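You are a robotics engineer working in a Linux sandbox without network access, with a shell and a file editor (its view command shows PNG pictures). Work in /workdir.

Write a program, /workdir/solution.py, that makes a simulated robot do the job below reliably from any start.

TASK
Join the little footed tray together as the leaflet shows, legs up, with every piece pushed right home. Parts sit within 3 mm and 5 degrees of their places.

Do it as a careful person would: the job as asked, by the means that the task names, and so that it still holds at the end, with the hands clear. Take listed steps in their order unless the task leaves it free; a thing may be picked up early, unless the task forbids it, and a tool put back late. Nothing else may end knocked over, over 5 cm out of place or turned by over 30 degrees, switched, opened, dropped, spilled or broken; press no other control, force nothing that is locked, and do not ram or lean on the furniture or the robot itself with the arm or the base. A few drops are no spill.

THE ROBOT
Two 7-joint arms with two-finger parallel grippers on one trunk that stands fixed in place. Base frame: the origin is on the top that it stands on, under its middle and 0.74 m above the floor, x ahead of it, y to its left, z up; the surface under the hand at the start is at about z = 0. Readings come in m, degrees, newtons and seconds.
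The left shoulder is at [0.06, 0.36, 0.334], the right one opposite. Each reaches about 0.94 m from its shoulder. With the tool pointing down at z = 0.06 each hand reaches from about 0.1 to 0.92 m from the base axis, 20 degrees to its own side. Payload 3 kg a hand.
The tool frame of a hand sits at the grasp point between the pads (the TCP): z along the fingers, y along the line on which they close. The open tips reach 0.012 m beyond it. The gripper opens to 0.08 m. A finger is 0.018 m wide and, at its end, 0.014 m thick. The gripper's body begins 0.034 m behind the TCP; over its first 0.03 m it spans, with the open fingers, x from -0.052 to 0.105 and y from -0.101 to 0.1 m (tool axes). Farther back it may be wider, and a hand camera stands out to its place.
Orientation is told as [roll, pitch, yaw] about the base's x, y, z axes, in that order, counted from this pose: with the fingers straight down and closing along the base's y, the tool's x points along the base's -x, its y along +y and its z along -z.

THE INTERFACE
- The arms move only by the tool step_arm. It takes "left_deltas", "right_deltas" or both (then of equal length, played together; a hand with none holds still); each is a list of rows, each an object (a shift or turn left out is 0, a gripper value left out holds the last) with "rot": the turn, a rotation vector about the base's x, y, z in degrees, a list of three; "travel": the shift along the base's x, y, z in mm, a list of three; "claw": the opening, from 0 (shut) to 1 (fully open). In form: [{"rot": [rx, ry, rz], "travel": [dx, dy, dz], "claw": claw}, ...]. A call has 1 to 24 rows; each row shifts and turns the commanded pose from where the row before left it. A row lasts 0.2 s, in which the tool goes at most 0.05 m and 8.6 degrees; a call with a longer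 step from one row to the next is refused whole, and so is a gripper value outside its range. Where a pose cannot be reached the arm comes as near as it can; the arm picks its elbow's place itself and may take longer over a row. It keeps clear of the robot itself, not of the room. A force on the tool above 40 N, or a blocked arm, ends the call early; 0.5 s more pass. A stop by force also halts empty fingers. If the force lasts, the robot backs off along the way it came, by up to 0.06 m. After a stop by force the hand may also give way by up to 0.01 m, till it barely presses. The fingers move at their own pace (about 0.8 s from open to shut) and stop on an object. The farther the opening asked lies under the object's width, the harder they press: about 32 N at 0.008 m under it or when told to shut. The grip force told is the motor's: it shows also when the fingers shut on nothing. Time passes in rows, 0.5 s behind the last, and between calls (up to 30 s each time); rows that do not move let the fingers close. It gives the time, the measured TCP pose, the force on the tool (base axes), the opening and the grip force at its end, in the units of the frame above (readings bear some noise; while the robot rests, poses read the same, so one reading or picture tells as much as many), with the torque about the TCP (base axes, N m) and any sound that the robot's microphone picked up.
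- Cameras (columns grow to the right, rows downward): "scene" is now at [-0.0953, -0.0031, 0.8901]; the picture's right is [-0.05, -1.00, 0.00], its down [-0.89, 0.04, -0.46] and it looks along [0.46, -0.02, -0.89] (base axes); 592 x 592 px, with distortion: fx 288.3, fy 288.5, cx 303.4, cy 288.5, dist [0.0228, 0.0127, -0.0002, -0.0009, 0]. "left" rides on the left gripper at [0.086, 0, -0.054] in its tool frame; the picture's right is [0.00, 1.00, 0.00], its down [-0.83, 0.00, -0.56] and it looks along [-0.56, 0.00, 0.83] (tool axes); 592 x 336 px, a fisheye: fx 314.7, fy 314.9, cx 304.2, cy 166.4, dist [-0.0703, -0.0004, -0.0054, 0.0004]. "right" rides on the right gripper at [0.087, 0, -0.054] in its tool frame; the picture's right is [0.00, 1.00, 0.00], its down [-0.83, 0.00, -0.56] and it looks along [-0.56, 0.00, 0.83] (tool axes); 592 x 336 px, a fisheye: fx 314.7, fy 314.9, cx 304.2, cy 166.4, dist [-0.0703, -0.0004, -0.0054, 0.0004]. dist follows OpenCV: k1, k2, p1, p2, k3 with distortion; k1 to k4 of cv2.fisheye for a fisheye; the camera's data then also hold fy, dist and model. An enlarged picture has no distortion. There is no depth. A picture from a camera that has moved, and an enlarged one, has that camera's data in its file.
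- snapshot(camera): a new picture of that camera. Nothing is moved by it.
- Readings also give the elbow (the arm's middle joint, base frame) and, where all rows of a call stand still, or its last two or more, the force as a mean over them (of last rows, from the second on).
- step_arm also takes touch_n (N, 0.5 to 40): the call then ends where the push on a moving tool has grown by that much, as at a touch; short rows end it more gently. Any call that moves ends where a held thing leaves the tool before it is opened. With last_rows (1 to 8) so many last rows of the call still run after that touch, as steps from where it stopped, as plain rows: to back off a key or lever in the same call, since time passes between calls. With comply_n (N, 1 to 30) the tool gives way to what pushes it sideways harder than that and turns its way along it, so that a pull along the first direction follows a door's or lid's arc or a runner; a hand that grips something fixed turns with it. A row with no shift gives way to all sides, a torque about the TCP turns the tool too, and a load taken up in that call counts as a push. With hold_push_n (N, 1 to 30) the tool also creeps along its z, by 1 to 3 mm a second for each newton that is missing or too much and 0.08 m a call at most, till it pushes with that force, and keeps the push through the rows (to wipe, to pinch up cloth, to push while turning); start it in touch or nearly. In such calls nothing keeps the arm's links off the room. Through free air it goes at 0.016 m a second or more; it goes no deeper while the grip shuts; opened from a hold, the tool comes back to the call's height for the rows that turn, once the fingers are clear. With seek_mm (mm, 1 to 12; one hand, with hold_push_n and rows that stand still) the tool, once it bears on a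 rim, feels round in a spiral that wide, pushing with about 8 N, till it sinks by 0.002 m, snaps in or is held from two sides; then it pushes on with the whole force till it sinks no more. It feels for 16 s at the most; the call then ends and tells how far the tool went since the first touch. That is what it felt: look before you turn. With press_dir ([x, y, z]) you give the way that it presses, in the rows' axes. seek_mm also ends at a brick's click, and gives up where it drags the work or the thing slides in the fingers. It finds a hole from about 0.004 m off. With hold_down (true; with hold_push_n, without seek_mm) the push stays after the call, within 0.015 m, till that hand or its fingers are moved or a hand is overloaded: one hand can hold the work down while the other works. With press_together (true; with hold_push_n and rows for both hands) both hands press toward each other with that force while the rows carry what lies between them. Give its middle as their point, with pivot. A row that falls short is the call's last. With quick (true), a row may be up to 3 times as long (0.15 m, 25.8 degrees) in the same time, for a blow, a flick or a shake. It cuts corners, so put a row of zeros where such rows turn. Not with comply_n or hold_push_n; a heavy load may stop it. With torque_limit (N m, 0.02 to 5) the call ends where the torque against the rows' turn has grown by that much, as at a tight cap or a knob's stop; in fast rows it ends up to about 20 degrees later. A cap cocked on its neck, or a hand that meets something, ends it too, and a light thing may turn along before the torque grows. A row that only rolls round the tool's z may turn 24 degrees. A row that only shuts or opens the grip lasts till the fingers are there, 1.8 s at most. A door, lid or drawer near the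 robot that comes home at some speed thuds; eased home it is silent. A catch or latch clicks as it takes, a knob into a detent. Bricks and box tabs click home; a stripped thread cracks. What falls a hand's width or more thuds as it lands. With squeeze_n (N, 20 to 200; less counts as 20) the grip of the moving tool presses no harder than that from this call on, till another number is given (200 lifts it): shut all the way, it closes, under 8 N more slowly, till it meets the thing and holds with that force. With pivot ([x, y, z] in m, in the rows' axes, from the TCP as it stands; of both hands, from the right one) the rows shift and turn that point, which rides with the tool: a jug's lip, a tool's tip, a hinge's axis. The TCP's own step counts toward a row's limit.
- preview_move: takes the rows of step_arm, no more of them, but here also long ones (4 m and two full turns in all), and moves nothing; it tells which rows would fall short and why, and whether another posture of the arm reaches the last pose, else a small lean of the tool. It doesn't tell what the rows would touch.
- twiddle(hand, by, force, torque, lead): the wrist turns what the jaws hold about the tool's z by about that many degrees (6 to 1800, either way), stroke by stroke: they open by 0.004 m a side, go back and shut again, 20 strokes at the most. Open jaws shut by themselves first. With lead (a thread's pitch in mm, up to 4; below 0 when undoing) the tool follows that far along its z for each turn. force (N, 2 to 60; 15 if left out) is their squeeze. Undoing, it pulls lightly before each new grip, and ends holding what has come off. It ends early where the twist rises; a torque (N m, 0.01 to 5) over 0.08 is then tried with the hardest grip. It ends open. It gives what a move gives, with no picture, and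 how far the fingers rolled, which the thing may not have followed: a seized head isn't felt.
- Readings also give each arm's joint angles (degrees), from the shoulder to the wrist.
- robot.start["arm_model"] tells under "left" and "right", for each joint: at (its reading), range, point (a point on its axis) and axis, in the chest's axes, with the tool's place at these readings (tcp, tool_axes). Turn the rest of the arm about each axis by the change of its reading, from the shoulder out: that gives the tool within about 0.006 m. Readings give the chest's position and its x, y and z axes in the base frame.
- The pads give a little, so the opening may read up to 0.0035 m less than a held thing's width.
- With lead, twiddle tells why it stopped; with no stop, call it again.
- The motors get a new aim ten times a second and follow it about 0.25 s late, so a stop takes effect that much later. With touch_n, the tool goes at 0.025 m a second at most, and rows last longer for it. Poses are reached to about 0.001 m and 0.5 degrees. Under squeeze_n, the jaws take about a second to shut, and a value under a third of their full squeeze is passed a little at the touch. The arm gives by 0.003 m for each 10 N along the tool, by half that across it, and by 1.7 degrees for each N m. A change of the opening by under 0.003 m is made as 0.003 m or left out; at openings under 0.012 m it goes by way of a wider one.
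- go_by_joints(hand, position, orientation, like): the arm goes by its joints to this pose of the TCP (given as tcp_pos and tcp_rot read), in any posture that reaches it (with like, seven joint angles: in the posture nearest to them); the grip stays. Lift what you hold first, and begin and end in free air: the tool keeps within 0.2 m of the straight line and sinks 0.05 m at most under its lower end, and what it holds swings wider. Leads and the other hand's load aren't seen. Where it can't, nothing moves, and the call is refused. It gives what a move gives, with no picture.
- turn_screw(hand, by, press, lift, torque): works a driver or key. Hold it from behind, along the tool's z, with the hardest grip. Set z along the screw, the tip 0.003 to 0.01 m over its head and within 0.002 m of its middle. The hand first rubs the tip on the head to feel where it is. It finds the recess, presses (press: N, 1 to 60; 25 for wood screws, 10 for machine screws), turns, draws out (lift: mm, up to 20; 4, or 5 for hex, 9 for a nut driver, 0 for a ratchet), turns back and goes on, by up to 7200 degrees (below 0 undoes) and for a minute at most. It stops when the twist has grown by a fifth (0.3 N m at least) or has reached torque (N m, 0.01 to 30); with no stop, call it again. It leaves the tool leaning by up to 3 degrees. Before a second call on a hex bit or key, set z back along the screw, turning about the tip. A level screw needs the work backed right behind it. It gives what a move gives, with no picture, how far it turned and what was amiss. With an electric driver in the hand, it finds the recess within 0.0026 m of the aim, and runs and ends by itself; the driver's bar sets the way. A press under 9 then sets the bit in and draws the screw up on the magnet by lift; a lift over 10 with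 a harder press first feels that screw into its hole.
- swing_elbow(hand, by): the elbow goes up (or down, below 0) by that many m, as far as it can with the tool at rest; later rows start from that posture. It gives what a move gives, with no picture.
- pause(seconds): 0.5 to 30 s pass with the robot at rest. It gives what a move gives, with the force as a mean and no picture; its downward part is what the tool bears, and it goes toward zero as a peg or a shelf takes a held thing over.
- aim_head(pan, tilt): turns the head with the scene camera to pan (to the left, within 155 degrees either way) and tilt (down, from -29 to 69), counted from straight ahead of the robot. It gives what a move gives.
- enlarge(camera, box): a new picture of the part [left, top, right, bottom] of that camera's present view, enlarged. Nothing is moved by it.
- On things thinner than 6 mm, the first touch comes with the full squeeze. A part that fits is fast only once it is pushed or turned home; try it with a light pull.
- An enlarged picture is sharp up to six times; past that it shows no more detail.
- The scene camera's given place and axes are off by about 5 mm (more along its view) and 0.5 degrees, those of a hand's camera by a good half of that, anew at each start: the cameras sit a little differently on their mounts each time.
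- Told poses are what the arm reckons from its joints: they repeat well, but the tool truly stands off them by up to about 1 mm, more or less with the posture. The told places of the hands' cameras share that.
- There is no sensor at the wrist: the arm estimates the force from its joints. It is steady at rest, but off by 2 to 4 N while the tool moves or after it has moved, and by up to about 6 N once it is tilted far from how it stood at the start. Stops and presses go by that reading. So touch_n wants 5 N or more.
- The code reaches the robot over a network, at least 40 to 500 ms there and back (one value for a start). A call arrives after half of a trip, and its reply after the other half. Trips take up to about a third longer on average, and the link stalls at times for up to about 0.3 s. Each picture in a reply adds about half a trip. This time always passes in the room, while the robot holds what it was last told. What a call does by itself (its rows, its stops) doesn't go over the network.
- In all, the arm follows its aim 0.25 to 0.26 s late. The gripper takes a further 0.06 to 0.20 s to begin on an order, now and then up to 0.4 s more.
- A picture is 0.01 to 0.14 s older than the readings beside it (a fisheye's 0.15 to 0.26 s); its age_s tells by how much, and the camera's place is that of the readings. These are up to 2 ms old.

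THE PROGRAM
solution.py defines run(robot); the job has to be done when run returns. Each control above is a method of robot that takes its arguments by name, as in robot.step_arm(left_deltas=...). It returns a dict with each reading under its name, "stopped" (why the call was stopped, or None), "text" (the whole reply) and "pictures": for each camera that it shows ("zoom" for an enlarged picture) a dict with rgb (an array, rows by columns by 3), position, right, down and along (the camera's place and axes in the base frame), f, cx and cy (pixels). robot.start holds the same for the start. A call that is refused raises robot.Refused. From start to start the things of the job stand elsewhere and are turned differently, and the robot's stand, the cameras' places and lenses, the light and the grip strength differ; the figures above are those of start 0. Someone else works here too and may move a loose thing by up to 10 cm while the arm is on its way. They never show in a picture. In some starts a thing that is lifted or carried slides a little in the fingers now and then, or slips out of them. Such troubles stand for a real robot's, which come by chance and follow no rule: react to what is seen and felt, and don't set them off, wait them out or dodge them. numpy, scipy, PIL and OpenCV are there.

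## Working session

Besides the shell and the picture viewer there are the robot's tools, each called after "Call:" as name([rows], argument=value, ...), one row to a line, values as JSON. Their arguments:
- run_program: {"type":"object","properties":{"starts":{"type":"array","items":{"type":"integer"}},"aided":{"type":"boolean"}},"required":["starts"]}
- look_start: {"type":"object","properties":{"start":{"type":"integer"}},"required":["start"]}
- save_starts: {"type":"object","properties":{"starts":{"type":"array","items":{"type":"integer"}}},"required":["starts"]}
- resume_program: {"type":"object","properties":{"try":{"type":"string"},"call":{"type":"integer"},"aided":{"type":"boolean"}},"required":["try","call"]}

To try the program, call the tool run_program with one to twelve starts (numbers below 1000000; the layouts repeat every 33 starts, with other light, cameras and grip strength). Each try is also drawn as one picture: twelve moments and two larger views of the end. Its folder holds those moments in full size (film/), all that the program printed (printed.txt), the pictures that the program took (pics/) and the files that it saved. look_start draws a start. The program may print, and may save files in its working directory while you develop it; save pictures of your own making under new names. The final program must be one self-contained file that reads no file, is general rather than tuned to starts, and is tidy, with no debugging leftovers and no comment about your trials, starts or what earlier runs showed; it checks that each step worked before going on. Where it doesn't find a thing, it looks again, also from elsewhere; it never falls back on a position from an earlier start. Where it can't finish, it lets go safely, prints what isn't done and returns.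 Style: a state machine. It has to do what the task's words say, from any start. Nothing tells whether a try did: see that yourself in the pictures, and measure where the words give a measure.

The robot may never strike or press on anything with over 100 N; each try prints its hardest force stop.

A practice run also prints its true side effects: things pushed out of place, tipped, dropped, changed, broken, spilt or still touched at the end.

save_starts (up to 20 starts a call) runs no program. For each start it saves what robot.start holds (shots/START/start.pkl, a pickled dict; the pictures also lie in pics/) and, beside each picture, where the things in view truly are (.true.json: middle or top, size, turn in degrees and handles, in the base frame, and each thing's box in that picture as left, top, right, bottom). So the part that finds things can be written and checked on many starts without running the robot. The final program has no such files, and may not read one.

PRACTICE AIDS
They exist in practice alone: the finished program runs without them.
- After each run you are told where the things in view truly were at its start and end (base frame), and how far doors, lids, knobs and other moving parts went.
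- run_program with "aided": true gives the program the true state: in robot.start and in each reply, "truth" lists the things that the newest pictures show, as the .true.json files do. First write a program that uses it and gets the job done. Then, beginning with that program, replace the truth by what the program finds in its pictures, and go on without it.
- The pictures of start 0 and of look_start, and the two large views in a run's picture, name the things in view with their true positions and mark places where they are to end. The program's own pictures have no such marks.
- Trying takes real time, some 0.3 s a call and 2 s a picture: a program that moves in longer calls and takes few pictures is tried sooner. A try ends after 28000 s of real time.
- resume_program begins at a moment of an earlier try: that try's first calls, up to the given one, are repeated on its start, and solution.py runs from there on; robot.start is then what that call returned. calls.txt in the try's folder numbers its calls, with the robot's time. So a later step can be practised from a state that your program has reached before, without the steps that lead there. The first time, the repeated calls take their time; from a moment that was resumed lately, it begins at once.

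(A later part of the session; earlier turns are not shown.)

View /workdir/runs/049_start146/gap.png

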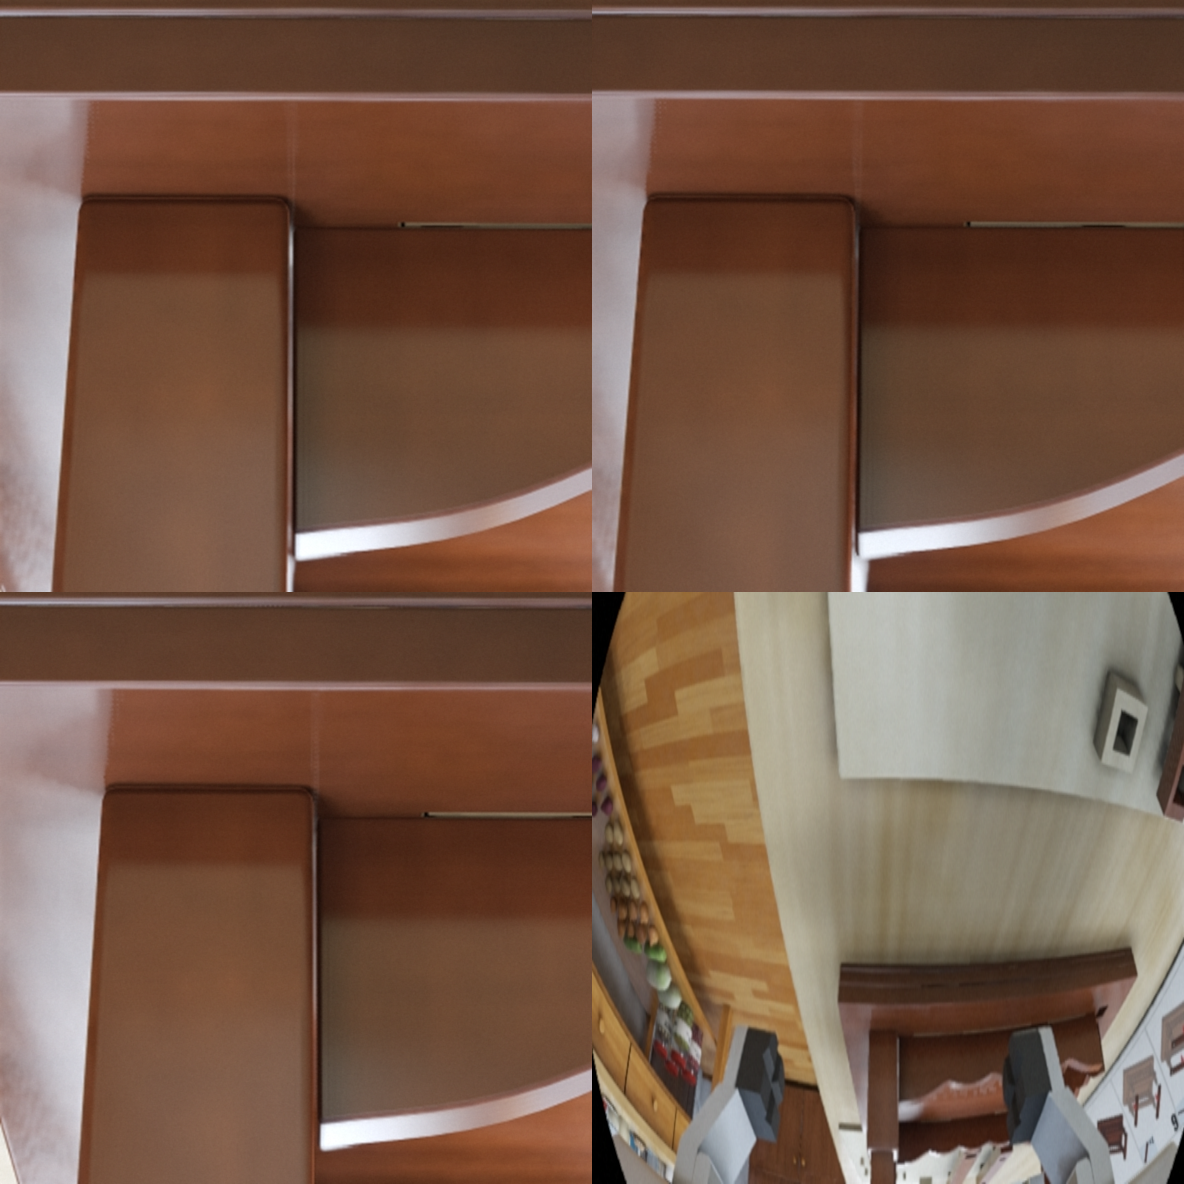

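```bash
cd /workdir && cat src/g_states.py
```

```text
# ---------------------------------------------------------------------------------------------
# The job, as a state machine: each state does one step, checks it and returns the next state
# ---------------------------------------------------------------------------------------------

MAX_SETBACKS = 40
FAILURES = (Trouble, ValueError, IndexError, cv2.error)  # a step that did not work, or a fit that broke down
# How far a thing that stays level, any piece (x along it) and a held piece (tool axes) may be
# off: most likely, and after a small push or slide.
LEVEL_DOUBTS = np.array([[0.8, 0.8, 0.6, 0.1, 0.1, 0.25], [5, 5, 0.8, 0.15, 0.15, 2.5]])
PIECE_DOUBTS = np.array([[0.8, 0.8, 0.7, 0.15, 0.1, 0.1], LOOSE_DOUBT])
GRIP_DOUBTS = np.array([[0.5, 0.4, 0.5, 0.1, 0.1, 0.1], [5, 0.5, 5, 0.5, 5, 0.5]])
# Where to aim, try after try, when a piece lands beside its joint: along and across the camera's view.
PROBES = ((0, 0), (1.3, 0), (-1.3, 0), (0, 0), (0, 1.3), (0, -1.3), (2.8, 0), (-2.8, 0),
          (1.5, 1.8), (-1.5, -1.8), (1.5, -1.8), (-1.5, 1.8))
HOVER = 220.0  # about how high the tool gets between a piece's stand and its seat
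AHEAD = np.array([500.0, 0.0, 0.0])
SPOTS = [np.array([x, y, 20.0]) for x in (330, 620) for y in (-560, -280, 0, 280, 560)]


class Assembler:
    def __init__(self, robot):
        self.rig, self.bench = Rig(robot), Bench()
        self.job = self.seat = self.origin = None  # the piece in hand: its job, its seat, where it lay
        self.looks = self.misses = 0  # how much looking it has cost, and how often it missed its joint
        self.focus = AHEAD  # the spot to look at after a setback
        self.leads = None  # the spots still to be searched for a lost piece
        self.inspected = None  # the news at the last look at the whole tray
        self.setbacks = 0

    def run(self):
        state = self.survey
        while state:
            try:
                state = state()
            except FAILURES as trouble:
                print(f'Setback: {trouble}.')
                self.setbacks += 1
                state = self.recover if self.setbacks < MAX_SETBACKS else self.finish

    # Getting about.

    def route(self, arm, start, goal):
        """Stops on the lowest clear way from one tool pose to another."""
        load = arm.held
        obstacles = [thing for thing in self.bench.obstacles(load) if thing is not TABLE]
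        for height in np.arange(0 if load else SAFE_HEIGHT, PARK_HEIGHT + 60, 20):
            stops = [raised(start, height), raised(goal, height)]
            tools = np.array(stops[:1] + arm.way(stops[0], stops[1:], 30))
            if ((not load or clearance(load.shape, tools @ arm.grip, obstacles + [TABLE]) > LOAD_ROOM)
                    and clearance(fingers_shape(60), tools, obstacles) > TRAVEL_ROOM
                    and arm.room(tools, obstacles) > TRAVEL_ROOM):
                break
        else:
            stops = [raised(start, 330), raised(goal, 330)]
        stops = [stop for before, stop in zip([start] + stops, stops + [goal]) if apart(before, stop).max() > 0.01]
        return stops or [goal]

    def travel(self, arm, goal, opening=None):
        arm.go(self.route(arm, arm.aim, goal), opening)

    def park(self, *arms):
        for arm in arms:
            if not arm.held and not arm.parked:
                stops = self.route(arm, arm.aim, arm.home)
                arm.go(stops if arm.reaches(stops) else [raised(arm.aim, PARK_HEIGHT)], FULL_OPENING)
                if arm.swivel > 15 or not arm.parked:
                    arm.straighten(arm.home)

    def can_go(self, arm, *stops):
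        """Gets the other hand out of the way and tells whether this one reaches the stops."""
        self.park(self.rig.other(arm))
        return arm.reaches(self.route(arm, arm.aim, stops[0]) + list(stops[1:]))

    def can_do(self, job):
        tool, target = job.grasp.tool, job.target
        return self.can_go(job.arm, stand_off(tool), tool, raised(tool, HOVER), raised(target, HOVER), target)

    # Looking.

    def look_around(self, point, distance=420.0, count=3, arm=None):
        """Views of a point from several directions, by the hand that gets round it best, or else by the head."""
        arms = sorted(self.rig.arms, key=lambda a: abs(np.linalg.norm((point - a.shoulder)[:2]) - 480))
        views = []
        for arm in [arm] if arm else arms:
            self.park(*[arm] * (arm.swivel > MAX_SWIVEL))
            for tool in self.bench.viewpoints(arm, point, distance, count):
                if self.can_go(arm, tool):
                    self.travel(arm, tool, FULL_OPENING)
                    views.append(self.rig.hand_view(arm))
            if views:
                return views
        self.park(*self.rig.arms)
        return [self.rig.scene_view(point, 260)]

    def find(self, name, shape, likely):
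        """Hunts for a standing thing with the head's camera, and then spot by spot with the hands'."""
        def views():
            self.park(*self.rig.arms)
            yield self.rig.scene_view(likely, 450)
            yield self.rig.scene_view()
            for spot in sorted(SPOTS, key=lambda spot: np.linalg.norm(spot - likely)):
                yield from self.look_around(spot, 460, 1)

        thing = Thing(name, shape, np.eye(4))
        for view in views():
            if hunt([view], thing, self.bench.things(), likely, 750) > (SEEN if self.setbacks else CLEAR):
                return thing
        raise Trouble(f'a {name} is not found')

    def tray_view(self):
        """The head camera's close view of the tray, aligned to it."""
        view = self.rig.scene_view(self.bench.panel.middle + 70 * Z, 190)
        error = CameraError(view.shot_error, (1.5, 1.5, 1.5, 0.02, 0.02, 0.1))
        refine([view], self.bench.tray(), self.bench.things(), [error], (2.5, 1.5, 0.8))
        return view

    def locate(self, views, things, doubts, frame=None):
        """Follows things; if the fit is not clear, hunts around for a better one. Tells whether they are seen."""
        first = things[0]
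        quality = follow(views, things, self.bench.things(), doubts, frame)
        if quality < (CLEAR if first not in self.bench.tray()[1:] else FAINT):
            rival = Piece(first.kind, first.pose) if isinstance(first, Piece) else Thing('', merged(things), first.pose)
            if hunt(views, rival, self.bench.things(*things), first.middle, 160) > max(SEEN, quality + 0.08):
                move_together(things, rival.pose)
                return True
        return quality > FAINT

    def locate_standing(self, views, things):
        move_together(things, levelled(things[0].pose))
        return self.locate(views, things, LEVEL_DOUBTS)

    def locate_piece(self, views, piece):
        return self.locate(views, [piece], PIECE_DOUBTS, piece.pose @ lengthwise(piece))

    def locate_held(self, views, arm, doubts):
        """Measures how the piece sits in the fingers, where it may have slid or swung."""
        piece = arm.held
        quality = follow(views, [piece], self.bench.things(), doubts, arm.pose)
        if quality < CLEAR:
            needed = max(SEEN, quality + 0.08)
            swings = [turn(Y, pitch) for pitch in (0, -15, 15, -30, 30, -50, 50, -75, 75)]
            swings += [turn(arm.grip[:3, :3] @ piece.kind.long_axis, roll) for roll in (-20, 20)]
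            for swung, sink in itertools.product(swings, (0, 12)):
                rival = Piece(piece.kind, shift(z=-sink) @ arm.pose @ swung @ arm.grip)
                rival_quality = track(views, [rival], self.bench.things(piece), 1.5 * doubts[-1], arm.pose)
                if rival_quality > needed:
                    piece.pose, quality, needed = rival.pose, rival_quality, rival_quality
        arm.note_grip()
        return quality > FAINT

    def review(self, views, centre):
        """Checks each thing that the views show well, and hunts around the centre for lost pieces."""
        bench = self.bench
        if exposure(views, bench.panel, bench.things()) > 0.7:
            self.locate_standing(views, bench.tray())
        for board, *stock in map(bench.stocked, bench.boards):
            if (exposure(views, board, bench.things()) > 0.7
                    and follow(views, [board], bench.things(), LEVEL_DOUBTS) < SEEN and stock):
                self.locate_standing(views, [board] + stock)
        for piece in bench.pieces:
            if not piece.lost and exposure(views, piece, bench.things()) > 0.6:
                piece.lost = not self.locate_piece(views, piece)
                bench.book(piece, HOME if piece.place is None else 2 * HOME)
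        for piece in sorted(bench.lost(), key=lambda piece: -np.ptp(piece.shape.corners, axis=0).max()):
            rivals = [Piece(piece.kind, where) for where in [piece.pose] * 2 + bench.vacancies(piece.kind)]
            qualities = [hunt(views, rivals[0], bench.things(), centre, 260)]
            qualities += [follow(views, [rival], bench.things(), PIECE_DOUBTS, rival.pose @ lengthwise(rival))
                          for rival in rivals[1:]]
            qualities *= np.array([exposure(views, rival, bench.things()) > 0.5 for rival in rivals])
            if max(qualities) > (SEEN + CLEAR) / 2:
                piece.pose, piece.lost = rivals[np.argmax(qualities)].pose, False
                bench.book(piece)

    def leads_to(self, piece):
        """Spots where a lost piece may lie: what the head's camera suggests, then all of the table."""
        spots = sorted(SPOTS, key=lambda spot: np.linalg.norm(spot - piece.middle))
        for spot in [piece.middle * [1, 1, 0]] + spots:
            self.park(*self.rig.arms)
            rival = Piece(piece.kind, piece.pose)
            if hunt([self.rig.scene_view(spot, 220)], rival, self.bench.things(), spot, 260) > SEEN:
                piece.pose = rival.pose
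                yield piece.middle
        yield from spots

    def news(self):
        """What calls for a new look at the whole tray when it changes."""
        return self.bench.next_kind(), self.setbacks, self.rig.thuds

    # The states: finding out where things are.

    def survey(self):
        """Finds the leaflet's stand, the panel and the two boards."""
        rig, bench = self.rig, self.bench
        for arm in rig.arms:
            arm.go([raised(arm.aim, PARK_HEIGHT), arm.home], FULL_OPENING)
        leaflet = Thing('leaflet', LEAFLET, np.eye(4))
        for point in (None, 0.4 * AHEAD):
            if not bench.leaflet and hunt([rig.scene_view(point, 400)], leaflet, [], 0.6 * AHEAD, 750) > SEEN:
                bench.leaflet = leaflet
        bench.panel = self.find('panel', PANEL, AHEAD)
        bench.boards.append(self.find('board', LOADED_BOARD, bench.panel.middle))
        bench.boards.append(self.find('board', LOADED_BOARD, 2 * bench.panel.middle - bench.boards[0].middle))
        return self.calibrate

    def calibrate(self):
        """Adjusts the cameras' mounts and the standing things to views from all cameras, and finds the pieces."""
        rig, bench = self.rig, self.bench
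        self.park(*rig.arms)
        whole, views = rig.scene_view(), [rig.scene_view(bench.panel.middle, 480)]
        centres = [transform(board.pose, np.array([0, 35, 10])) for board in bench.boards]
        looks = [self.look_around(centre) for centre in centres]
        views += sum(looks, [])
        for arm in rig.arms:
            if not any(view.mount_error is arm.mount_error for view in views):
                views += self.look_around(bench.panel.middle, arm=arm)
        things = [bench.panel] + bench.boards
        adjust(views, things, bench.things(), [rig.scene_error] + [arm.mount_error for arm in rig.arms])
        if min(agreement(views, [thing], bench.things()) for thing in things) < FAINT:
            raise Trouble('the pictures do not agree')
        if bench.leaflet:
            track([whole], [bench.leaflet], bench.things(), STANDING_DOUBT)
        for board in bench.boards:
            board.shape = BOARD
            bench.pieces += [Piece(kind, board.pose @ where) for kind in LEAFLET_ORDER for where in kind.shelf]
        for board, look, centre in zip(bench.boards, looks, centres):
            bench.pieces.append(Piece(RUNNER, board.pose @ RUNNER_REST, lost=True))
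            self.review(look, centre)
        return self.choose

    def search(self):
        """Looks closely at the spot in doubt."""
        centre = self.focus * [1, 1, 0] + 20 * Z
        self.review(self.look_around(centre), centre)
        return self.choose

    def sweep(self):
        """Follows the next lead to a lost piece."""
        for self.focus in self.leads:
            return self.search
        return self.finish

    # The states: taking a piece.

    def choose(self):
        """Picks the next piece in the leaflet's order, and the hand and the grasp for it."""
        bench, arms = self.bench, self.rig.arms
        kind = bench.next_kind()
        if self.setbacks < MAX_SETBACKS and bench.tray()[1:] and self.inspected != self.news():
            return self.inspect
        if self.setbacks >= MAX_SETBACKS or kind is None:
            return self.finish
        for piece in bench.lost(kind):
            self.leads = self.leads or self.leads_to(piece)
            return self.sweep
        self.leads = None
        self.park(*[arm for arm in arms if arm.swivel > MAX_SWIVEL])
        strays, pieces = bench.strays(), bench.loose(kind)
        others = [piece for piece in pieces if piece not in strays]
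        for job in itertools.chain(bench.jobs(arms, strays), bench.jobs(arms, others)):
            if self.can_do(job):
                self.job = job
                return self.approach if job.grasp.hold else self.drag
        self.focus = pieces[0].middle
        raise Trouble(f'no hand can take a {kind.name}')

    def approach(self):
        """Stops short of the piece and looks where exactly it is."""
        arm, piece, grasp = self.job[:3]
        self.focus, expected = piece.middle, piece.pose
        piece.failures += 1
        self.travel(arm, stand_off(grasp.tool), FULL_OPENING)
        piece.lost = not self.locate([self.rig.hand_view(arm)], [piece], LEVEL_DOUBTS)
        if piece.lost or (apart(expected @ lengthwise(piece), piece.pose @ lengthwise(piece)) > (2.5, 4)).any():
            self.focus = piece.middle
            raise Trouble(f'the {piece.name} is not where it was')
        self.job = self.job._replace(grasp=grasp._replace(tool=piece.pose @ inverse(expected) @ grasp.tool))
        return self.grasp

    def grasp(self):
        """Takes the piece and lifts it; one that already sticks in its joint is only set right and pressed home."""
        arm, piece, grasp = self.job[:3]
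        arm.go([stand_off(grasp.tool)], grasp.opening)
        unladen = arm.load
        self.close_on(arm, piece, grasp)
        self.looks = self.misses = 0
        self.origin, self.seat = piece.pose, self.bench.joint_of(piece)
        if self.seat:
            arm.feel(self.hover_pose(self.height_left()), step=2.0, force=9)
            return self.press
        if arm.feel(shift(z=20) @ arm.aim, force=12) or arm.load - unladen > 4 + piece.failures / 2:
            if not arm.empty:
                arm.feel(self.origin @ inverse(arm.grip), step=4.0)
                self.let_go(arm)
            raise Trouble(f'the {piece.name} does not come up freely')
        return self.carry

    def close_on(self, arm, piece, grasp):
        """Goes in from the stand-off and shuts the fingers, which square the piece up between them."""
        if arm.feel(grasp.tool) and apart(arm.pose, grasp.tool)[0] > 3:
            raise Trouble(f'the fingers met something on the way to the {piece.name}')
        arm.set_opening(0)
        if not -3.5 < arm.gap - grasp.hold.width < 6:
            arm.set_opening(grasp.opening)
            raise Trouble(f'the fingers missed the {piece.name}')
        arm.held, arm.hold = piece, grasp.hold
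        arm.grip = squared(inverse(arm.pose) @ piece.pose, grasp.hold, arm.askew)
        piece.pose = arm.pose @ arm.grip

    def let_go(self, arm):
        arm.held = None
        arm.set_opening(arm.gap + 14)
        off, clear = retreat(arm.aim)
        arm.feel(off, force=15)
        arm.go([clear], FULL_OPENING)

    # The states: joining a piece.

    def hover_pose(self, height):
        """The tool's pose that holds the piece that high above its seat."""
        return self.bench.panel.pose @ shift(z=height) @ self.seat.goal @ inverse(self.job.arm.grip)

    def leeway(self):
        """The shift by which a leg comes down outside its corner, to pass the aprons' ends."""
        outward = np.sign(self.seat.goal[:3, 3]) * [2.5, 2.5, 0] * (self.job.piece.kind is LEG)
        return shift(*self.bench.panel.pose[:3, :3] @ outward)

    def height_left(self):
        middle = self.job.piece.shape.middle
        return (self.job.piece.middle - transform(self.bench.panel.pose @ self.seat.goal, middle))[2]

    def carry(self):
        """Brings the held piece over a seat, or to whatever detour it needs."""
        arm, piece, place = self.job.arm, self.job.piece, self.job.place
        if piece.kind is not self.bench.next_kind() or self.looks > len(PROBES) + 4:
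            return self.set_down
        for self.seat, _ in up_to(8, self.bench.placements(arm, piece, arm.grip, arm.gap, place, GRIP_SLACK)):
            hover = self.leeway() @ raised(self.hover_pose(piece.kind.entry + 20), SAFE_HEIGHT)
            if not arm.askew and self.can_go(arm, hover, self.hover_pose(0)):
                self.job = self.job._replace(place=self.seat.place)
                self.travel(arm, hover)
                return self.line_up
        return self.hand_over

    def line_up(self):
        """Measures the held piece and the tray in one picture."""
        arm, piece = self.job.arm, self.job.piece
        self.focus, before = self.bench.panel.middle, self.hover_pose(0)
        self.looks += 1
        views = [self.rig.hand_view(arm)]
        if not self.locate_standing(views, self.bench.tray()):
            self.looks += 6
            raise Trouble('the tray is not where it was')
        if not self.locate_held(views + [self.tray_view()], arm, GRIP_DOUBTS):
            self.looks += 4
            raise Trouble(f'the {piece.name} is not in the fingers as it was')
        return self.carry if (apart(before, self.hover_pose(0)) > (4, 2.5)).any() else self.insert

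    def insert(self):
        """Lowers the piece into its joint by feel."""
        arm, piece, entry = self.job.arm, self.job.piece, self.job.piece.kind.entry
        along, across = PROBES[self.misses % len(PROBES)]
        probe = shift(*turn(Z, heading(arm.pose[:3, :3] @ HAND_CAMERA_AXIS))[:3, :3] @ (along, across, 0))
        above, lined_up = (probe @ self.hover_pose(entry + height) for height in (12, 3))
        arm.go([self.leeway() @ raised(above, arm.aim[2, 3])])
        if not arm.feel(self.leeway() @ above):
            arm.go([above, lined_up], step=5.0)
            lag = difference(piece.pose, lined_up @ arm.grip) * [1, 1, 0, 0, 0, 1]
            lined_up = displaced(lined_up @ arm.grip, 0.7 * lag) @ inverse(arm.grip)
            arm.play([lined_up], pressing=True)
            arm.feel(shift(z=-entry - 4.5) @ lined_up, step=2.0 if entry < 20 else 3.0, force=9)
        return self.press if self.height_left() < piece.kind.bite else self.withdraw

    def press(self):
        """Pushes the piece right home."""
        arm = self.job.arm
        if self.height_left() > 2.0:
            arm.feel(shift(z=-self.height_left() - 5) @ arm.aim, step=2.0, force=20)
        if self.height_left() > 2.5:
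            return self.withdraw
        arm.play(line_between(arm.aim, shift(z=-3) @ arm.aim, 1.0), pressing=True)
        return self.release

    def withdraw(self):
        """Lifts a piece that did not go in, for another try."""
        arm, piece = self.job.arm, self.job.piece
        self.misses += 1
        arm.feel(raised(arm.aim, arm.pose[2, 3] + max(piece.kind.entry - self.height_left(), 0) + 8), force=15)
        if arm.empty:
            raise Trouble(f'the {piece.name} slipped out')
        return self.carry

    def release(self):
        """Lets go, backs off and looks whether the piece sits right home, and the others still do."""
        arm, piece, bench = self.job.arm, self.job.piece, self.bench
        arm.play(line_between(arm.aim, arm.pose, 2.0), pressing=True)
        self.let_go(arm)
        self.focus, piece.pose, piece.place = bench.panel.middle, bench.panel.pose @ self.seat.goal, self.seat.place
        views = [self.rig.hand_view(arm)]
        seen = self.locate_standing(views, bench.tray())
        views.append(self.tray_view())
        piece.lost = not (seen and self.locate_piece(views, piece))
        bench.book(piece)
        if piece.place is None:
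            raise Trouble(f'the {piece.name} does not look home')
        print(f'Joined a {piece.name}.')
        for other in bench.tray()[1:]:
            if exposure(views, other, bench.things()) > 0.45 and agreement(views, [other], bench.things()) < FAINT:
                raise Trouble(f'a joined {other.name} is not where it was')
        return self.choose

    # The states: detours and setbacks.

    def hand_over(self):
        """Passes the piece to the other hand, which takes it the way it has to go in."""
        giver, piece = self.job.arm, self.job.piece
        taker = self.rig.other(giver)
        ways = [] if giver.askew else list(up_to(8, self.bench.handovers(giver, taker, piece, giver.grip, giver.gap)))
        sure = (way for way in ways if self.can_do(way.job))
        for where, (_, _, grasp, target, place) in itertools.chain(sure, ways):
            waiting = backed(grasp.tool, 90)
            if self.can_go(giver, where @ inverse(giver.grip)):
                self.travel(giver, where @ inverse(giver.grip))
                if self.can_go(taker, waiting, grasp.tool):
                    break
        else:
            return self.set_down
        self.looks += 3
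        self.travel(taker, waiting, FULL_OPENING)
        views = [self.rig.hand_view(giver), self.rig.hand_view(taker)]
        if not self.locate_held(views, giver, GRIP_DOUBTS + [1, 1, 1, 3, 1, 1]):
            self.looks += 6
            raise Trouble(f'the {piece.name} is not in the fingers as it was')
        grasp = grasp._replace(tool=piece.pose @ inverse(where) @ grasp.tool)
        taker.go([backed(grasp.tool, 60)], grasp.opening)
        self.close_on(taker, piece, grasp)
        self.job = Job(taker, piece, grasp, target, place)
        self.let_go(giver)
        self.park(giver)
        return self.carry

    def set_down(self):
        """Lays the held piece on a free spot, or else back where it was."""
        arm, piece = self.job.arm, self.job.piece
        self.setbacks += 1
        for tool in [*up_to(8, self.bench.free_spots(arm, piece, arm.grip, arm.gap)), self.origin @ inverse(arm.grip)]:
            above = shift(z=70) @ tool
            if arm.room([tool], self.bench.obstacles(piece)) > 0 and self.can_go(arm, above, tool):
                self.travel(arm, above)
                arm.feel(shift(z=-4) @ tool, step=4.0, force=6)
                self.let_go(arm)
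                self.focus = piece.middle
                return self.search
        raise Trouble(f'there is no spot for the {piece.name}')

    def drag(self):
        """Makes room round a piece that the fingers cannot get at, by drawing a thing along under their tips."""
        arm, thing, grasp, target, _ = self.job
        self.setbacks += 1
        move = shift(*(target - grasp.tool)[:2, 3])
        self.travel(arm, raised(grasp.tool, SAFE_HEIGHT), 0)
        if not arm.feel(shift(z=10) @ grasp.tool) and arm.feel(shift(z=-6) @ grasp.tool, step=2.0, force=6):
            pressed = shift(z=-2) @ arm.aim
            arm.play([pressed] * 2, pressing=True)
            arm.play(line_between(pressed, move @ pressed, 5.0), pressing=True, touch_n=14)
            move_together(self.bench.carried_by(thing), shift(*(arm.pose - pressed)[:2, 3]) @ thing.pose)
        arm.feel(raised(arm.aim, SAFE_HEIGHT), force=20)
        self.focus = thing.middle
        return self.search

    def recover(self):
        """After a setback: backs the empty hands off, and looks again."""
        self.leads = None
        self.rig.call('pause', seconds=1.0)
        for arm in self.rig.arms:
            if arm.held and arm.empty:
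                self.focus, arm.held.lost, arm.held = arm.held.middle, True, None
            if not arm.held and arm.pose[2, 3] < 300:
                ways_out = backed(arm.aim, 50), shift(z=50) @ arm.aim
                arm.feel(max(ways_out, key=lambda tool: min(arm.room([tool], self.bench.obstacles()), 0)), force=20)
        if not self.bench.pieces:
            self.bench = Bench()
            return self.survey
        return self.step_aside if any(arm.held for arm in self.rig.arms) else self.search

    def step_aside(self):
        """Takes the held piece back over where it came from, or high up to unwind the arm, and looks for the tray."""
        arm = self.job.arm
        self.looks += 2
        self.park(self.rig.other(arm))
        arm.feel(raised(arm.aim, SAFE_HEIGHT + 50), force=15)
        if arm.swivel > MAX_SWIVEL:
            arm.play(line_between(arm.aim, raised(arm.aim, PARK_HEIGHT), CARRY))
            arm.straighten(arm.perch(arm.polar(arm.aim)[1]))
        else:
            self.travel(arm, raised(self.job.grasp.tool, SAFE_HEIGHT + 50))
        self.locate_standing([self.rig.scene_view(self.bench.panel.middle, 300)], self.bench.tray())
        return self.carry

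    def inspect(self):
        """Looks at the whole tray from three sides."""
        self.focus, joined = self.bench.panel.middle, len(self.bench.tray())
        self.review(self.look_around(self.focus + 50 * Z, 380), self.focus)
        self.setbacks += len(self.bench.tray()) < joined
        self.inspected = self.news()
        return self.choose

    def finish(self):
        """Lays down what is still held, takes the hands away and reports."""
        for arm in self.rig.arms:
            with suppress(*FAILURES):
                if arm.held:
                    self.set_down()
            with suppress(*FAILURES):
                if arm.held:
                    arm.feel(shift(z=-arm.aim[2, 3]) @ arm.aim, force=6)
                    self.let_go(arm)
                self.park(arm)
        joined = Counter(piece.kind for piece in self.bench.pieces if piece.place is not None)
        missing = [f'{len(kind.places) - joined[kind]} x {kind.name}' for kind in LEAFLET_ORDER
                   if joined[kind] < len(kind.places)]
        print('Not joined: ' + ', '.join(missing) if missing else 'The tray is joined.')


def run(robot):
    Assembler(robot).run()
```

```bash
cd /workdir && cat src/b_kinds.py && cat /tmp/xhead.py && cat tools/ed.py
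```

```text
# A hold: the axis that the fingers close along, the point between them, the width there, and a
# cost. Long pieces are best held off their middle, so that the hand's camera sees their near end.
Hold = namedtuple('Hold', 'axis point width cost')


class Kind:
    """One sort of piece: its shape, its places on the panel and how it may be held."""

    def __init__(self, name, shape, places, symmetries, holds, entry, shelf=(), long_axis=X):
        self.name, self.shape, self.places, self.symmetries = name, shape, places, symmetries
        self.holds = holds
        self.entry = entry  # how far above its place it first meets the joint
        self.bite = 0.62 * entry  # from this height down, the joint guides it
        self.shelf = shelf  # where such pieces are laid out on a board
        self.long_axis = long_axis
        self.footed = all(spin[2, 2] > 0 for spin in symmetries)  # it stands on a tongue or a tenon


def row_of_holds(axis, height, width, offsets):
    return [Hold(axis, np.array([side * x, 0, height]), width, 0.15 * rank + (x > 60))
            for rank, x in enumerate(offsets) for side in (-1, 1)]


def apron_holds(length, offsets):
    return row_of_holds(Y, 24.0, 8, offsets) + row_of_holds(Z, 16.5, 33, [0.2 * length])


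def bar_holds(width, height, offsets):
    return row_of_holds(Y, height / 2, width, offsets) + row_of_holds(Z, height / 2, height, offsets)


HALF_TURNS = [np.eye(4), turn(Z, 180)]
QUARTER_TURNS = [turn(Z, angle) for angle in (0, 90, 180, 270)]
CROSSWISE = turn(Z, 90)


def either_way_up(height):
    return HALF_TURNS + [spin @ shift(z=height) @ turn(X, 180) for spin in HALF_TURNS]


LONG_APRON = Kind('long apron', apron_shape(182.7), [shift(0, y, 12) for y in (-70, 70)], HALF_TURNS,
                  apron_holds(183, (14, 36, 72)), 8, [shift(0, -55, 8)])
SHORT_APRON = Kind('short apron', apron_shape(116.7), [shift(x, 0, 12) @ CROSSWISE for x in (-103, 103)],
                   HALF_TURNS, apron_holds(117, (2, 24, 36)), 8, [shift(0, -112, 8)])
LEG = Kind('leg', leg_shape(), [shift(x, y, 12) for x in (-103, 103) for y in (-70, 70)], QUARTER_TURNS,
           [Hold(axis, np.array([0, 0, z]), width, cost) for axis in (X, Y)
            for z, width, cost in ((95.0, 16, 0), (80.0, 16, 0.3), (40.0, 22, 0.5))],
           8, [shift(x, -2, 10) for x in (-100, 100)], long_axis=Z)
STRETCHER = Kind('stretcher', bar_shape(237.6, 26.7, 10.5, 17, 103), [shift(0, y, 75.6) for y in (-70, 70)],
                 either_way_up(10.5), bar_holds(26.7, 10.5, (40, 50, 60, 2, 85, 107)), 57, [shift(0, 55, 16.4)])
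RUNNER = Kind('foot runner', bar_shape(189.6, 21.9, 13.8, 10.6, 70),
              [shift(x, 0, 120.3) @ CROSSWISE for x in (-103, 103)],
              either_way_up(13.8), bar_holds(21.9, 13.8, (4, 18, 32, 46, 82)), 13)
LEAFLET_ORDER = (LONG_APRON, SHORT_APRON, LEG, STRETCHER, RUNNER)
RUNNER_REST = shift(0, 116, 16)  # a runner may have rolled off it
LOADED_BOARD = merged([Thing('board', BOARD, np.eye(4))]
                      + [Thing(kind.name, kind.shape, where) for kind in LEAFLET_ORDER for where in kind.shelf])


class Piece(Thing):
    def __init__(self, kind, where, lost=False):
        super().__init__(kind.name, kind.shape, where)
        self.kind, self.lost = kind, lost
        self.place = None  # its number among the kind's places, once it is joined
        self.failures = 0


# ---------------------------------------------------------------------------------------------
# The robot's own body
# ---------------------------------------------------------------------------------------------

FULL_OPENING = 80.0
FINGER_TIP = 12.0
TOOL_DOWN = pose(axes=np.diag([-1.0, 1.0, -1.0]))
HAND_CAMERA = np.array([86.0, 0.0, -54.0])
HAND_CAMERA_AXIS = np.array([-0.563, 0.0, 0.827])

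PALM = Shape([block(46, 202, -105, -34, tone=VAGUE), block(64, 64, -110, -88, tone=VAGUE),
              block(90, 90, -200, -106, tone=VAGUE), block(66, 160, -146, -106, 55, tone=VAGUE),
              block(36, 28, -81, -43, 93, tone=VAGUE), block(62, 16, -98, -63, 53, tone=VAGUE),
              block(32, 36, -79, -40, -38, tone=VAGUE)])
WRIST_CENTRE = np.array([88.0, 0.0, -207.0])
WRIST = Shape([block(200, 160, -290, -145, 55, tone=VAGUE), block(55, 130, -330, -190, 177, tone=VAGUE),
               block(55, 130, -380, -240, 232, tone=VAGUE)])  # its x points to the shoulder
UPPER_ARM, FOREARM = 327.0, 393.0
ELBOW = Shape([block(380, 180, -90, 90, tone=VAGUE)])  # of an arm that is stretched along x, with some spare
LOWER_ARM = Shape([block(260, 260, 0, FOREARM + 90, tone=VAGUE)])  # from the wrist to the elbow, with its bulges


@lru_cache(maxsize=None)
def fingers_shape(gap):
    return Shape([block(18, thickness, top, bottom, 0, side * (gap + thickness) / 2, PLAIN)
                  for thickness, top, bottom in ((14, -12, FINGER_TIP), (21, -22, -12), (27, -34, -22))
                  for side in (-1, 1)])


@lru_cache(maxsize=None)
def pad_shapes(gap):
    """The parts of the two pads that have to lie on a piece for a sure hold."""
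    return [Shape([block(10, 2, -12, FINGER_TIP - 4.5, 0, side * gap / 2)]) for side in (-1, 1)]


TABLE = Thing('table', Shape([block(4000, 4000, -100, 0, tone=PLAIN)]), np.eye(4))
ARM_BASES = [(60, -360), (60, 360)]
TRUNK = Thing('trunk', Shape([block(130, 130, 0, 420, tone=VAGUE)]
                             + [block(230, 190, 0, 140, x - 40, y, VAGUE) for x, y in ARM_BASES]
                             + [block(150, 150, 140, 420, x, y, VAGUE) for x, y in ARM_BASES]), np.eye(4))
import numpy as np
R=None
def show(tag,r,quiet=False):
    extra=[l for l in r['text'].split('\n') if 'heard' in l or 'stopped' in l]
    if extra or not quiet: print(tag,'%.1f'%r['clock'],np.round(np.array(r['left_tcp_pos'])*1000,1),r['left_force'],extra)
    if 'thud' in r['text']: raise StopIteration
def mv(tag,d,n=1,quiet=False,**k): show(tag,R.step_arm(left_deltas=[{'travel':[x/n for x in d]}]*n,**k),quiet)
def run(robot):
    global R; R=robot
    try: main()
    except StopIteration: print('BOOM')
def wait(): show('wait',R.pause(seconds=1.0),True)
def edit(p):
    global s,path
    path='/workdir/src/'+p; s=open(path).read()
def rep(a,b,n=1):
    global s
    assert s.count(a)==n,(s.count(a),a); s=s.replace(a,b); open(path,'w').write(s)
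def between(a,b,new):
    global s
    i=s.index(a); j=s.index(b,i); s=s[:i]+new+s[j:]; open(path,'w').write(s)
```

```bash
cd /workdir; cat src/e_arm.py
```

```text
# ---------------------------------------------------------------------------------------------
# The arms and cameras
# ---------------------------------------------------------------------------------------------

MAX_ROWS = 24
FAST, CARRY, GUARDED = 42.0, 30.0, 12.0  # mm for each row
PARK_HEIGHT = 420.0
UPRIGHT_JOINTS = [-17, 0, 128, 0, 70, 0]  # all but the first, at that height with the elbow upright
MAX_SWIVEL = 40.0
STICTION = np.array([0.55, 0.55, 0.55, 0.35, 0.35, 0.35])  # how far a free tool may rest off its aim


class Trouble(Exception):
    """A step did not work out."""


def lean(tools):
    """How far the tools point away from straight down."""
    return np.degrees(np.arccos(np.clip(-tools[..., 2, 2], -1, 1)))


def limb(start, end, thickness):
    length = np.linalg.norm(end - start)
    return Thing('arm', Shape([block(thickness, thickness, -50, length + 50, tone=VAGUE)]),
                 shift(*start) @ swing(Z, end - start))


def line_between(start, end, step):
    """Poses along the straight way, at most a step and 8 degrees apart."""
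    distance, angle = apart(start, end)
    count = int(max(distance / step, angle / 8)) + 1
    return [displaced(start, difference(start, end) * (k + 1) / count) for k in range(count)]


def rows_through(start, poses):
    steps = [difference(first, second) for first, second in zip([start] + poses, poses)]
    return [{'travel': step[:3].tolist(), 'rot': step[3:].tolist()} for step in steps]


class Arm:
    def __init__(self, rig, side):
        start = rig.robot.start
        self.rig, self.side, self.sign = rig, side, 1 if side == 'left' else -1
        self.shoulder = np.add(start['chest position'], start['arm_model'][side]['point'][0]) * 1000
        self.mount_error = np.zeros(6)
        self.held = self.hold = self.grip = None  # the piece in the fingers, how, and its pose in the tool frame
        self.read(start)
        self.aim = self.pose
        self.camera = (inverse(self.pose) @ camera_pose(start['pictures'][side]))[:3, 3]
        self.home = self.perch(58 * self.sign)

    def read(self, reply):
        axes = Rotation.from_euler('xyz', reply[f'{self.side}_tcp_rot'], degrees=True).as_matrix()
        self.pose = pose(np.array(reply[f'{self.side}_tcp_pos']) * 1000, axes) @ TOOL_DOWN
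        self.elbow = np.array(reply[f'{self.side}_elbow']) * 1000
        self.gap = reply[f'{self.side}_finger_gap'] * 1000
        self.load = -reply[f'{self.side}_force'][2]
        self.swivel = abs(reply[f'{self.side}_joint angles'][2])  # of the elbow, out of its upright plane
        if self.held:
            self.held.pose = self.pose @ self.grip

    def note_grip(self):
        self.grip = inverse(self.pose) @ self.held.pose

    @property
    def empty(self):
        return self.gap < 4.0

    @property
    def askew(self):
        """Whether the held piece is wedged between the fingers by its edges."""
        return self.gap > self.hold.width + 1.0

    @property
    def parked(self):
        return (apart(self.pose, self.home) < 5).all()

    # What the arm can reach, and the room it takes.

    def wrist_frames(self, tools):
        """The tool frames turned about their z so that x points to the shoulder."""
        frames = np.array(tools)
        frames[..., :3, 1] = unit(np.cross(frames[..., :3, 2], self.shoulder - frames[..., :3, 3]))
        frames[..., :3, 0] = np.cross(frames[..., :3, 1], frames[..., :3, 2])
        return frames

    def strain(self, tools):
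        """0 for a comfortable tool pose; about 1 where the arm comes to its limits."""
        tools = np.asarray(tools)
        wrists = self.wrist_frames(tools)
        stretch = np.linalg.norm((wrists @ np.r_[WRIST_CENTRE, 1])[..., :3] - self.shoulder, axis=-1)
        cosine, sine = ((tools[..., :3, 0] * wrists[..., :3, axis]).sum(-1) for axis in (0, 1))
        twist = wrapped(45 * self.sign - heading((cosine, sine)))
        to_own = np.linalg.norm(tools[..., :2, 3] - self.shoulder[:2], axis=-1)
        to_other = np.linalg.norm((tools @ np.r_[-120 * Z, 1])[..., :2] - self.shoulder[:2] * (1, -1), axis=-1)
        excess = [(stretch - 600) / 105, (340 - stretch) / 120, (255 - stretch) / 22, (380 - to_own) / 170,
                  (215 - to_other) / 25, (np.abs(twist) - 120) / 38, np.abs(twist) / 450, lean(tools) / 100]
        return (np.maximum(excess, 0) ** 2).sum(0)

    def elbow_frames(self, wrists, up=Z):
        """Frames at the elbow, if that sticks out toward up, for a list of the wrist's frames."""
        spans = (wrists @ np.r_[WRIST_CENTRE, 1])[:, :3] - self.shoulder
        lengths, along = np.linalg.norm(spans, axis=1, keepdims=True), unit(spans)
        ahead = np.clip((UPPER_ARM ** 2 - FOREARM ** 2 + lengths ** 2) / (2 * lengths), -UPPER_ARM, UPPER_ARM)
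        elbows = ahead * along + np.sqrt(UPPER_ARM ** 2 - ahead ** 2) * np.cross(unit(np.cross(along, up)), along)
        return [shift(*self.shoulder + elbow) @ turn(Z, heading(span)) for elbow, span in zip(elbows, spans)]

    def forearm_frames(self, wrists):
        """Frames at the wrist whose z points to the elbow, if that lies over as far as the tool does."""
        centres = (wrists @ np.r_[WRIST_CENTRE, 1])[:, :3]
        return [shift(*centre) @ swing(Z, elbow[:3, 3] - centre)
                for centre, elbow in zip(centres, self.elbow_frames(wrists, -wrists[:, :3, 2]))]

    def room(self, tools, things):
        """The least room around the hand and the arm at the tool poses; the arm minds the trunk itself."""
        foreign, wrists = [thing for thing in things if thing is not TRUNK], self.wrist_frames(tools)
        tall = [thing for thing in foreign if thing.shape is LEAFLET]
        return min(clearance(PALM, tools, things), clearance(WRIST, wrists, foreign),
                   clearance(ELBOW, self.elbow_frames(wrists), tall),
                   clearance(LOWER_ARM, self.forearm_frames(wrists[lean(wrists) > 62]), tall))

    def fingers(self):
        return Thing('fingers', fingers_shape(round(self.gap)), self.pose)

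    def body(self):
        wrist = self.wrist_frames(self.pose)
        return [self.fingers(), Thing('palm', PALM, self.pose), Thing('wrist', WRIST, wrist),
                limb(self.shoulder, self.elbow, 140),
                limb(self.elbow, transform(wrist, WRIST_CENTRE), 130)]

    # Ways. Long ones go round the shoulder, which keeps the last joint within its range.

    def polar(self, tool):
        """Radius, bearing and height of the tool, its lean (two numbers) and its twist."""
        offset = tool[:3, 3] - self.shoulder
        local = turn(Z, -heading(offset)) @ tool @ TOOL_DOWN
        tilt = swing(Z, local[:3, 2])
        twist = wrapped(heading(tilt[:3, :3].T @ local[:3, 0]), -45 * self.sign)
        return np.r_[np.linalg.norm(offset[:2]), heading(offset), tool[2, 3], difference(np.eye(4), tilt)[3:5], twist]

    def from_polar(self, values):
        radius, bearing, height, lean_x, lean_y, twist = values
        return (shift(*self.shoulder[:2]) @ turn(Z, bearing) @ shift(radius, 0, height)
                @ motion(np.array([0, 0, 0, lean_x, lean_y, 0])) @ turn(Z, twist) @ TOOL_DOWN)

    def perch(self, bearing):
        """A comfortable pose high above everything."""
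        return self.from_polar([430, bearing, PARK_HEIGHT, 0, 0, 0])

    def way(self, start, stops, step):
        poses = []
        for end in stops:
            if (apart(start, end) < (170, 15)).all():
                poses += line_between(start, end, step)
            else:
                first, last = self.polar(start), self.polar(end)
                change = last - first
                length = np.linalg.norm([change[0], np.radians(change[1]) * max(first[0], last[0]), change[2]])
                angle = abs(change[1] + change[5]) + np.linalg.norm(change[3:5])
                for share in np.linspace(0, 1, int(max(length / step, angle / 7.8)) + 2)[1:]:
                    poses += line_between(poses[-1] if poses else start, self.from_polar(first + change * share), 49)
            start = end
        return poses

    def reaches(self, stops):
        """Asks the robot whether the arm can go through these poses from where it stands."""
        ways = [self.way(start, [end], FAST) for start, end in zip([self.aim] + stops, stops)]
        stride = max(5, sum(map(len, ways)) // (MAX_ROWS - len(stops)) + 1)
        poses = [tool for way in ways for tool in way[::-stride][::-1]]
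        try:
            reply = self.rig.robot.preview_move(**{f'{self.side}_deltas': rows_through(self.aim, poses)})
        except self.rig.robot.Refused:
            return False
        return 'fall short' not in reply['text']

    # Moving.

    def play(self, poses, opening=None, pressing=False, **options):
        """Sends the tool through the poses; gives the reason if it was stopped, else None."""
        for first in range(0, len(poses), MAX_ROWS):
            part, start = poses[first:first + MAX_ROWS], self.aim
            rows = rows_through(start, part)
            if opening is not None:
                rows[0]['claw'] = float(np.clip(opening / FULL_OPENING, 0, 1))
            stopped = self.rig.call('step_arm', **{f'{self.side}_deltas': rows}, **options)['stopped']
            self.aim = part[-1]
            if not stopped and (apart(self.pose, self.aim) > (12, 6)).any():
                stopped = 'it fell short'
            if stopped:
                self.aim = min(line_between(start, part[-1], 0.2), key=lambda p: apart(p, self.pose).sum())
            if stopped or not pressing:
                self.aim = displaced(self.pose, np.clip(difference(self.pose, self.aim), -STICTION, STICTION))
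            if stopped:
                return stopped
        return None

    def go(self, stops, opening=None, step=None):
        """A move through free air that ends at rest."""
        for _ in range(2):
            poses = self.way(self.aim, stops, step or (CARRY if self.held else FAST))
            stopped = self.play(poses + poses[-1:] * 2, opening)
            if stopped:
                raise Trouble(f'the {self.side} arm was stopped: {stopped}')
            if (apart(self.pose, stops[-1]) < (2.0, 1.2)).all():
                return
            stops = stops[-1:]
        raise Trouble(f'the {self.side} arm fell short')

    def feel(self, goal, step=GUARDED, force=8.0, opening=None):
        """A slow straight move that ends at a touch; tells whether it was stopped."""
        return self.play(line_between(self.aim, goal, step), opening, touch_n=force) is not None

    def set_opening(self, opening):
        self.play([self.aim] * 2, opening)

    def straighten(self, perch):
        """Takes the arm to a perch by its joints, with the elbow upright; over many moves that wanders aside."""
        angles = Rotation.from_matrix((perch @ TOOL_DOWN)[:3, :3]).as_euler('xyz', degrees=True)
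        self.rig.call('go_by_joints', hand=self.side, position=(perch[:3, 3] / 1000).tolist(),
                      orientation=angles.tolist(), like=[-self.sign * float(self.polar(perch)[1])] + UPRIGHT_JOINTS)
        self.aim = self.pose


class Rig:
    """The robot's controls, with both arms' readings kept up to date."""

    def __init__(self, robot):
        self.robot = robot
        self.arms = [Arm(self, side) for side in ('left', 'right')]
        self.scene_error = np.zeros(6)
        self.thuds = 0
        self.lenses = dict(robot.start['pictures'])
        self.scene_pose = camera_pose(self.lenses['scene'])

    def call(self, control, **arguments):
        try:
            reply = getattr(self.robot, control)(**arguments)
        except self.robot.Refused as refusal:
            raise Trouble(f'{control} was refused: {refusal}') from refusal
        if 'left_tcp_pos' in reply:
            for arm in self.arms:
                arm.read(reply)
        self.thuds += 'thud' in reply['text']
        return reply

    def other(self, arm):
        return self.arms[arm is self.arms[0]]

    def picture(self, camera, box=None):
        if box is None:
            return self.call('snapshot', camera=camera)['pictures'][camera]
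        return self.call('enlarge', camera=camera, box=[int(n) for n in box])['pictures']['zoom']

    def hand_view(self, arm):
        """The enlarged middle of a hand camera's picture, once the arm is at rest."""
        height, width = self.lenses[arm.side]['rgb'].shape[:2]
        box = [(width - height) / 2, 0, (width + height) / 2, height]
        self.call('pause', seconds=0.5)
        view = View(self.picture(arm.side, box), arm.mount_error, [arm.fingers(), TRUNK] + self.other(arm).body())
        view.told[:3, 3] = transform(arm.pose, arm.camera)  # keeps the camera rigid with the tool's reading
        return view

    def scene_view(self, point=None, radius=200.0):
        """The scene camera's whole picture, or the part around a point."""
        box, lens = None, self.lenses['scene']
        if point is not None:
            local, size = transform(inverse(self.scene_pose), point), lens['rgb'].shape[0]
            half = np.clip(lens['f'] * radius / local[2], size / 12, size / 2)
            middle = np.clip(local[:2] / local[2] * lens['f'] + (lens['cx'], lens['cy']), half, size - half)
            box = np.r_[middle - half, middle + half]
        return View(self.picture('scene', box), self.scene_error,
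                    [TRUNK] + [part for arm in self.arms for part in arm.body()])
```

```bash
cd /workdir && ls runs/040_start146 && sed -n 318,360p runs/040_start146/calls.txt | cut -c1-260
```

```text
calls.txt
film
film.png
pics
printed.txt
solution.py
318 627.1 s step_arm
319 627.5 s preview_move
320 631.8 s step_arm
321 633.1 s pause
322 633.5 s enlarge
323 634.1 s enlarge
324 636.0 s step_arm
325 638.0 s step_arm
326 639.7 s step_arm
327 640.7 s step_arm
328 643.0 s step_arm
329 644.6 s step_arm
330 645.9 s step_arm
331 647.3 s step_arm
332 649.5 s step_arm
333 651.1 s step_arm
334 652.5 s pause
335 652.9 s enlarge
336 653.5 s enlarge
337 654.4 s preview_move
338 658.2 s step_arm
339 659.5 s pause
340 659.9 s enlarge
341 661.5 s step_arm
342 665.2 s step_arm
343 666.8 s step_arm
344 668.4 s step_arm
345 668.8 s preview_move
346 673.0 s step_arm
347 674.4 s pause
348 674.7 s enlarge
349 675.4 s enlarge
350 677.2 s step_arm
351 679.2 s step_arm
352 681.0 s step_arm
353 682.1 s step_arm
354 684.3 s step_arm
355 685.9 s step_arm
356 687.1 s step_arm
357 688.5 s step_arm
358 690.8 s step_arm
359 692.4 s step_arm
360 693.7 s pause
```

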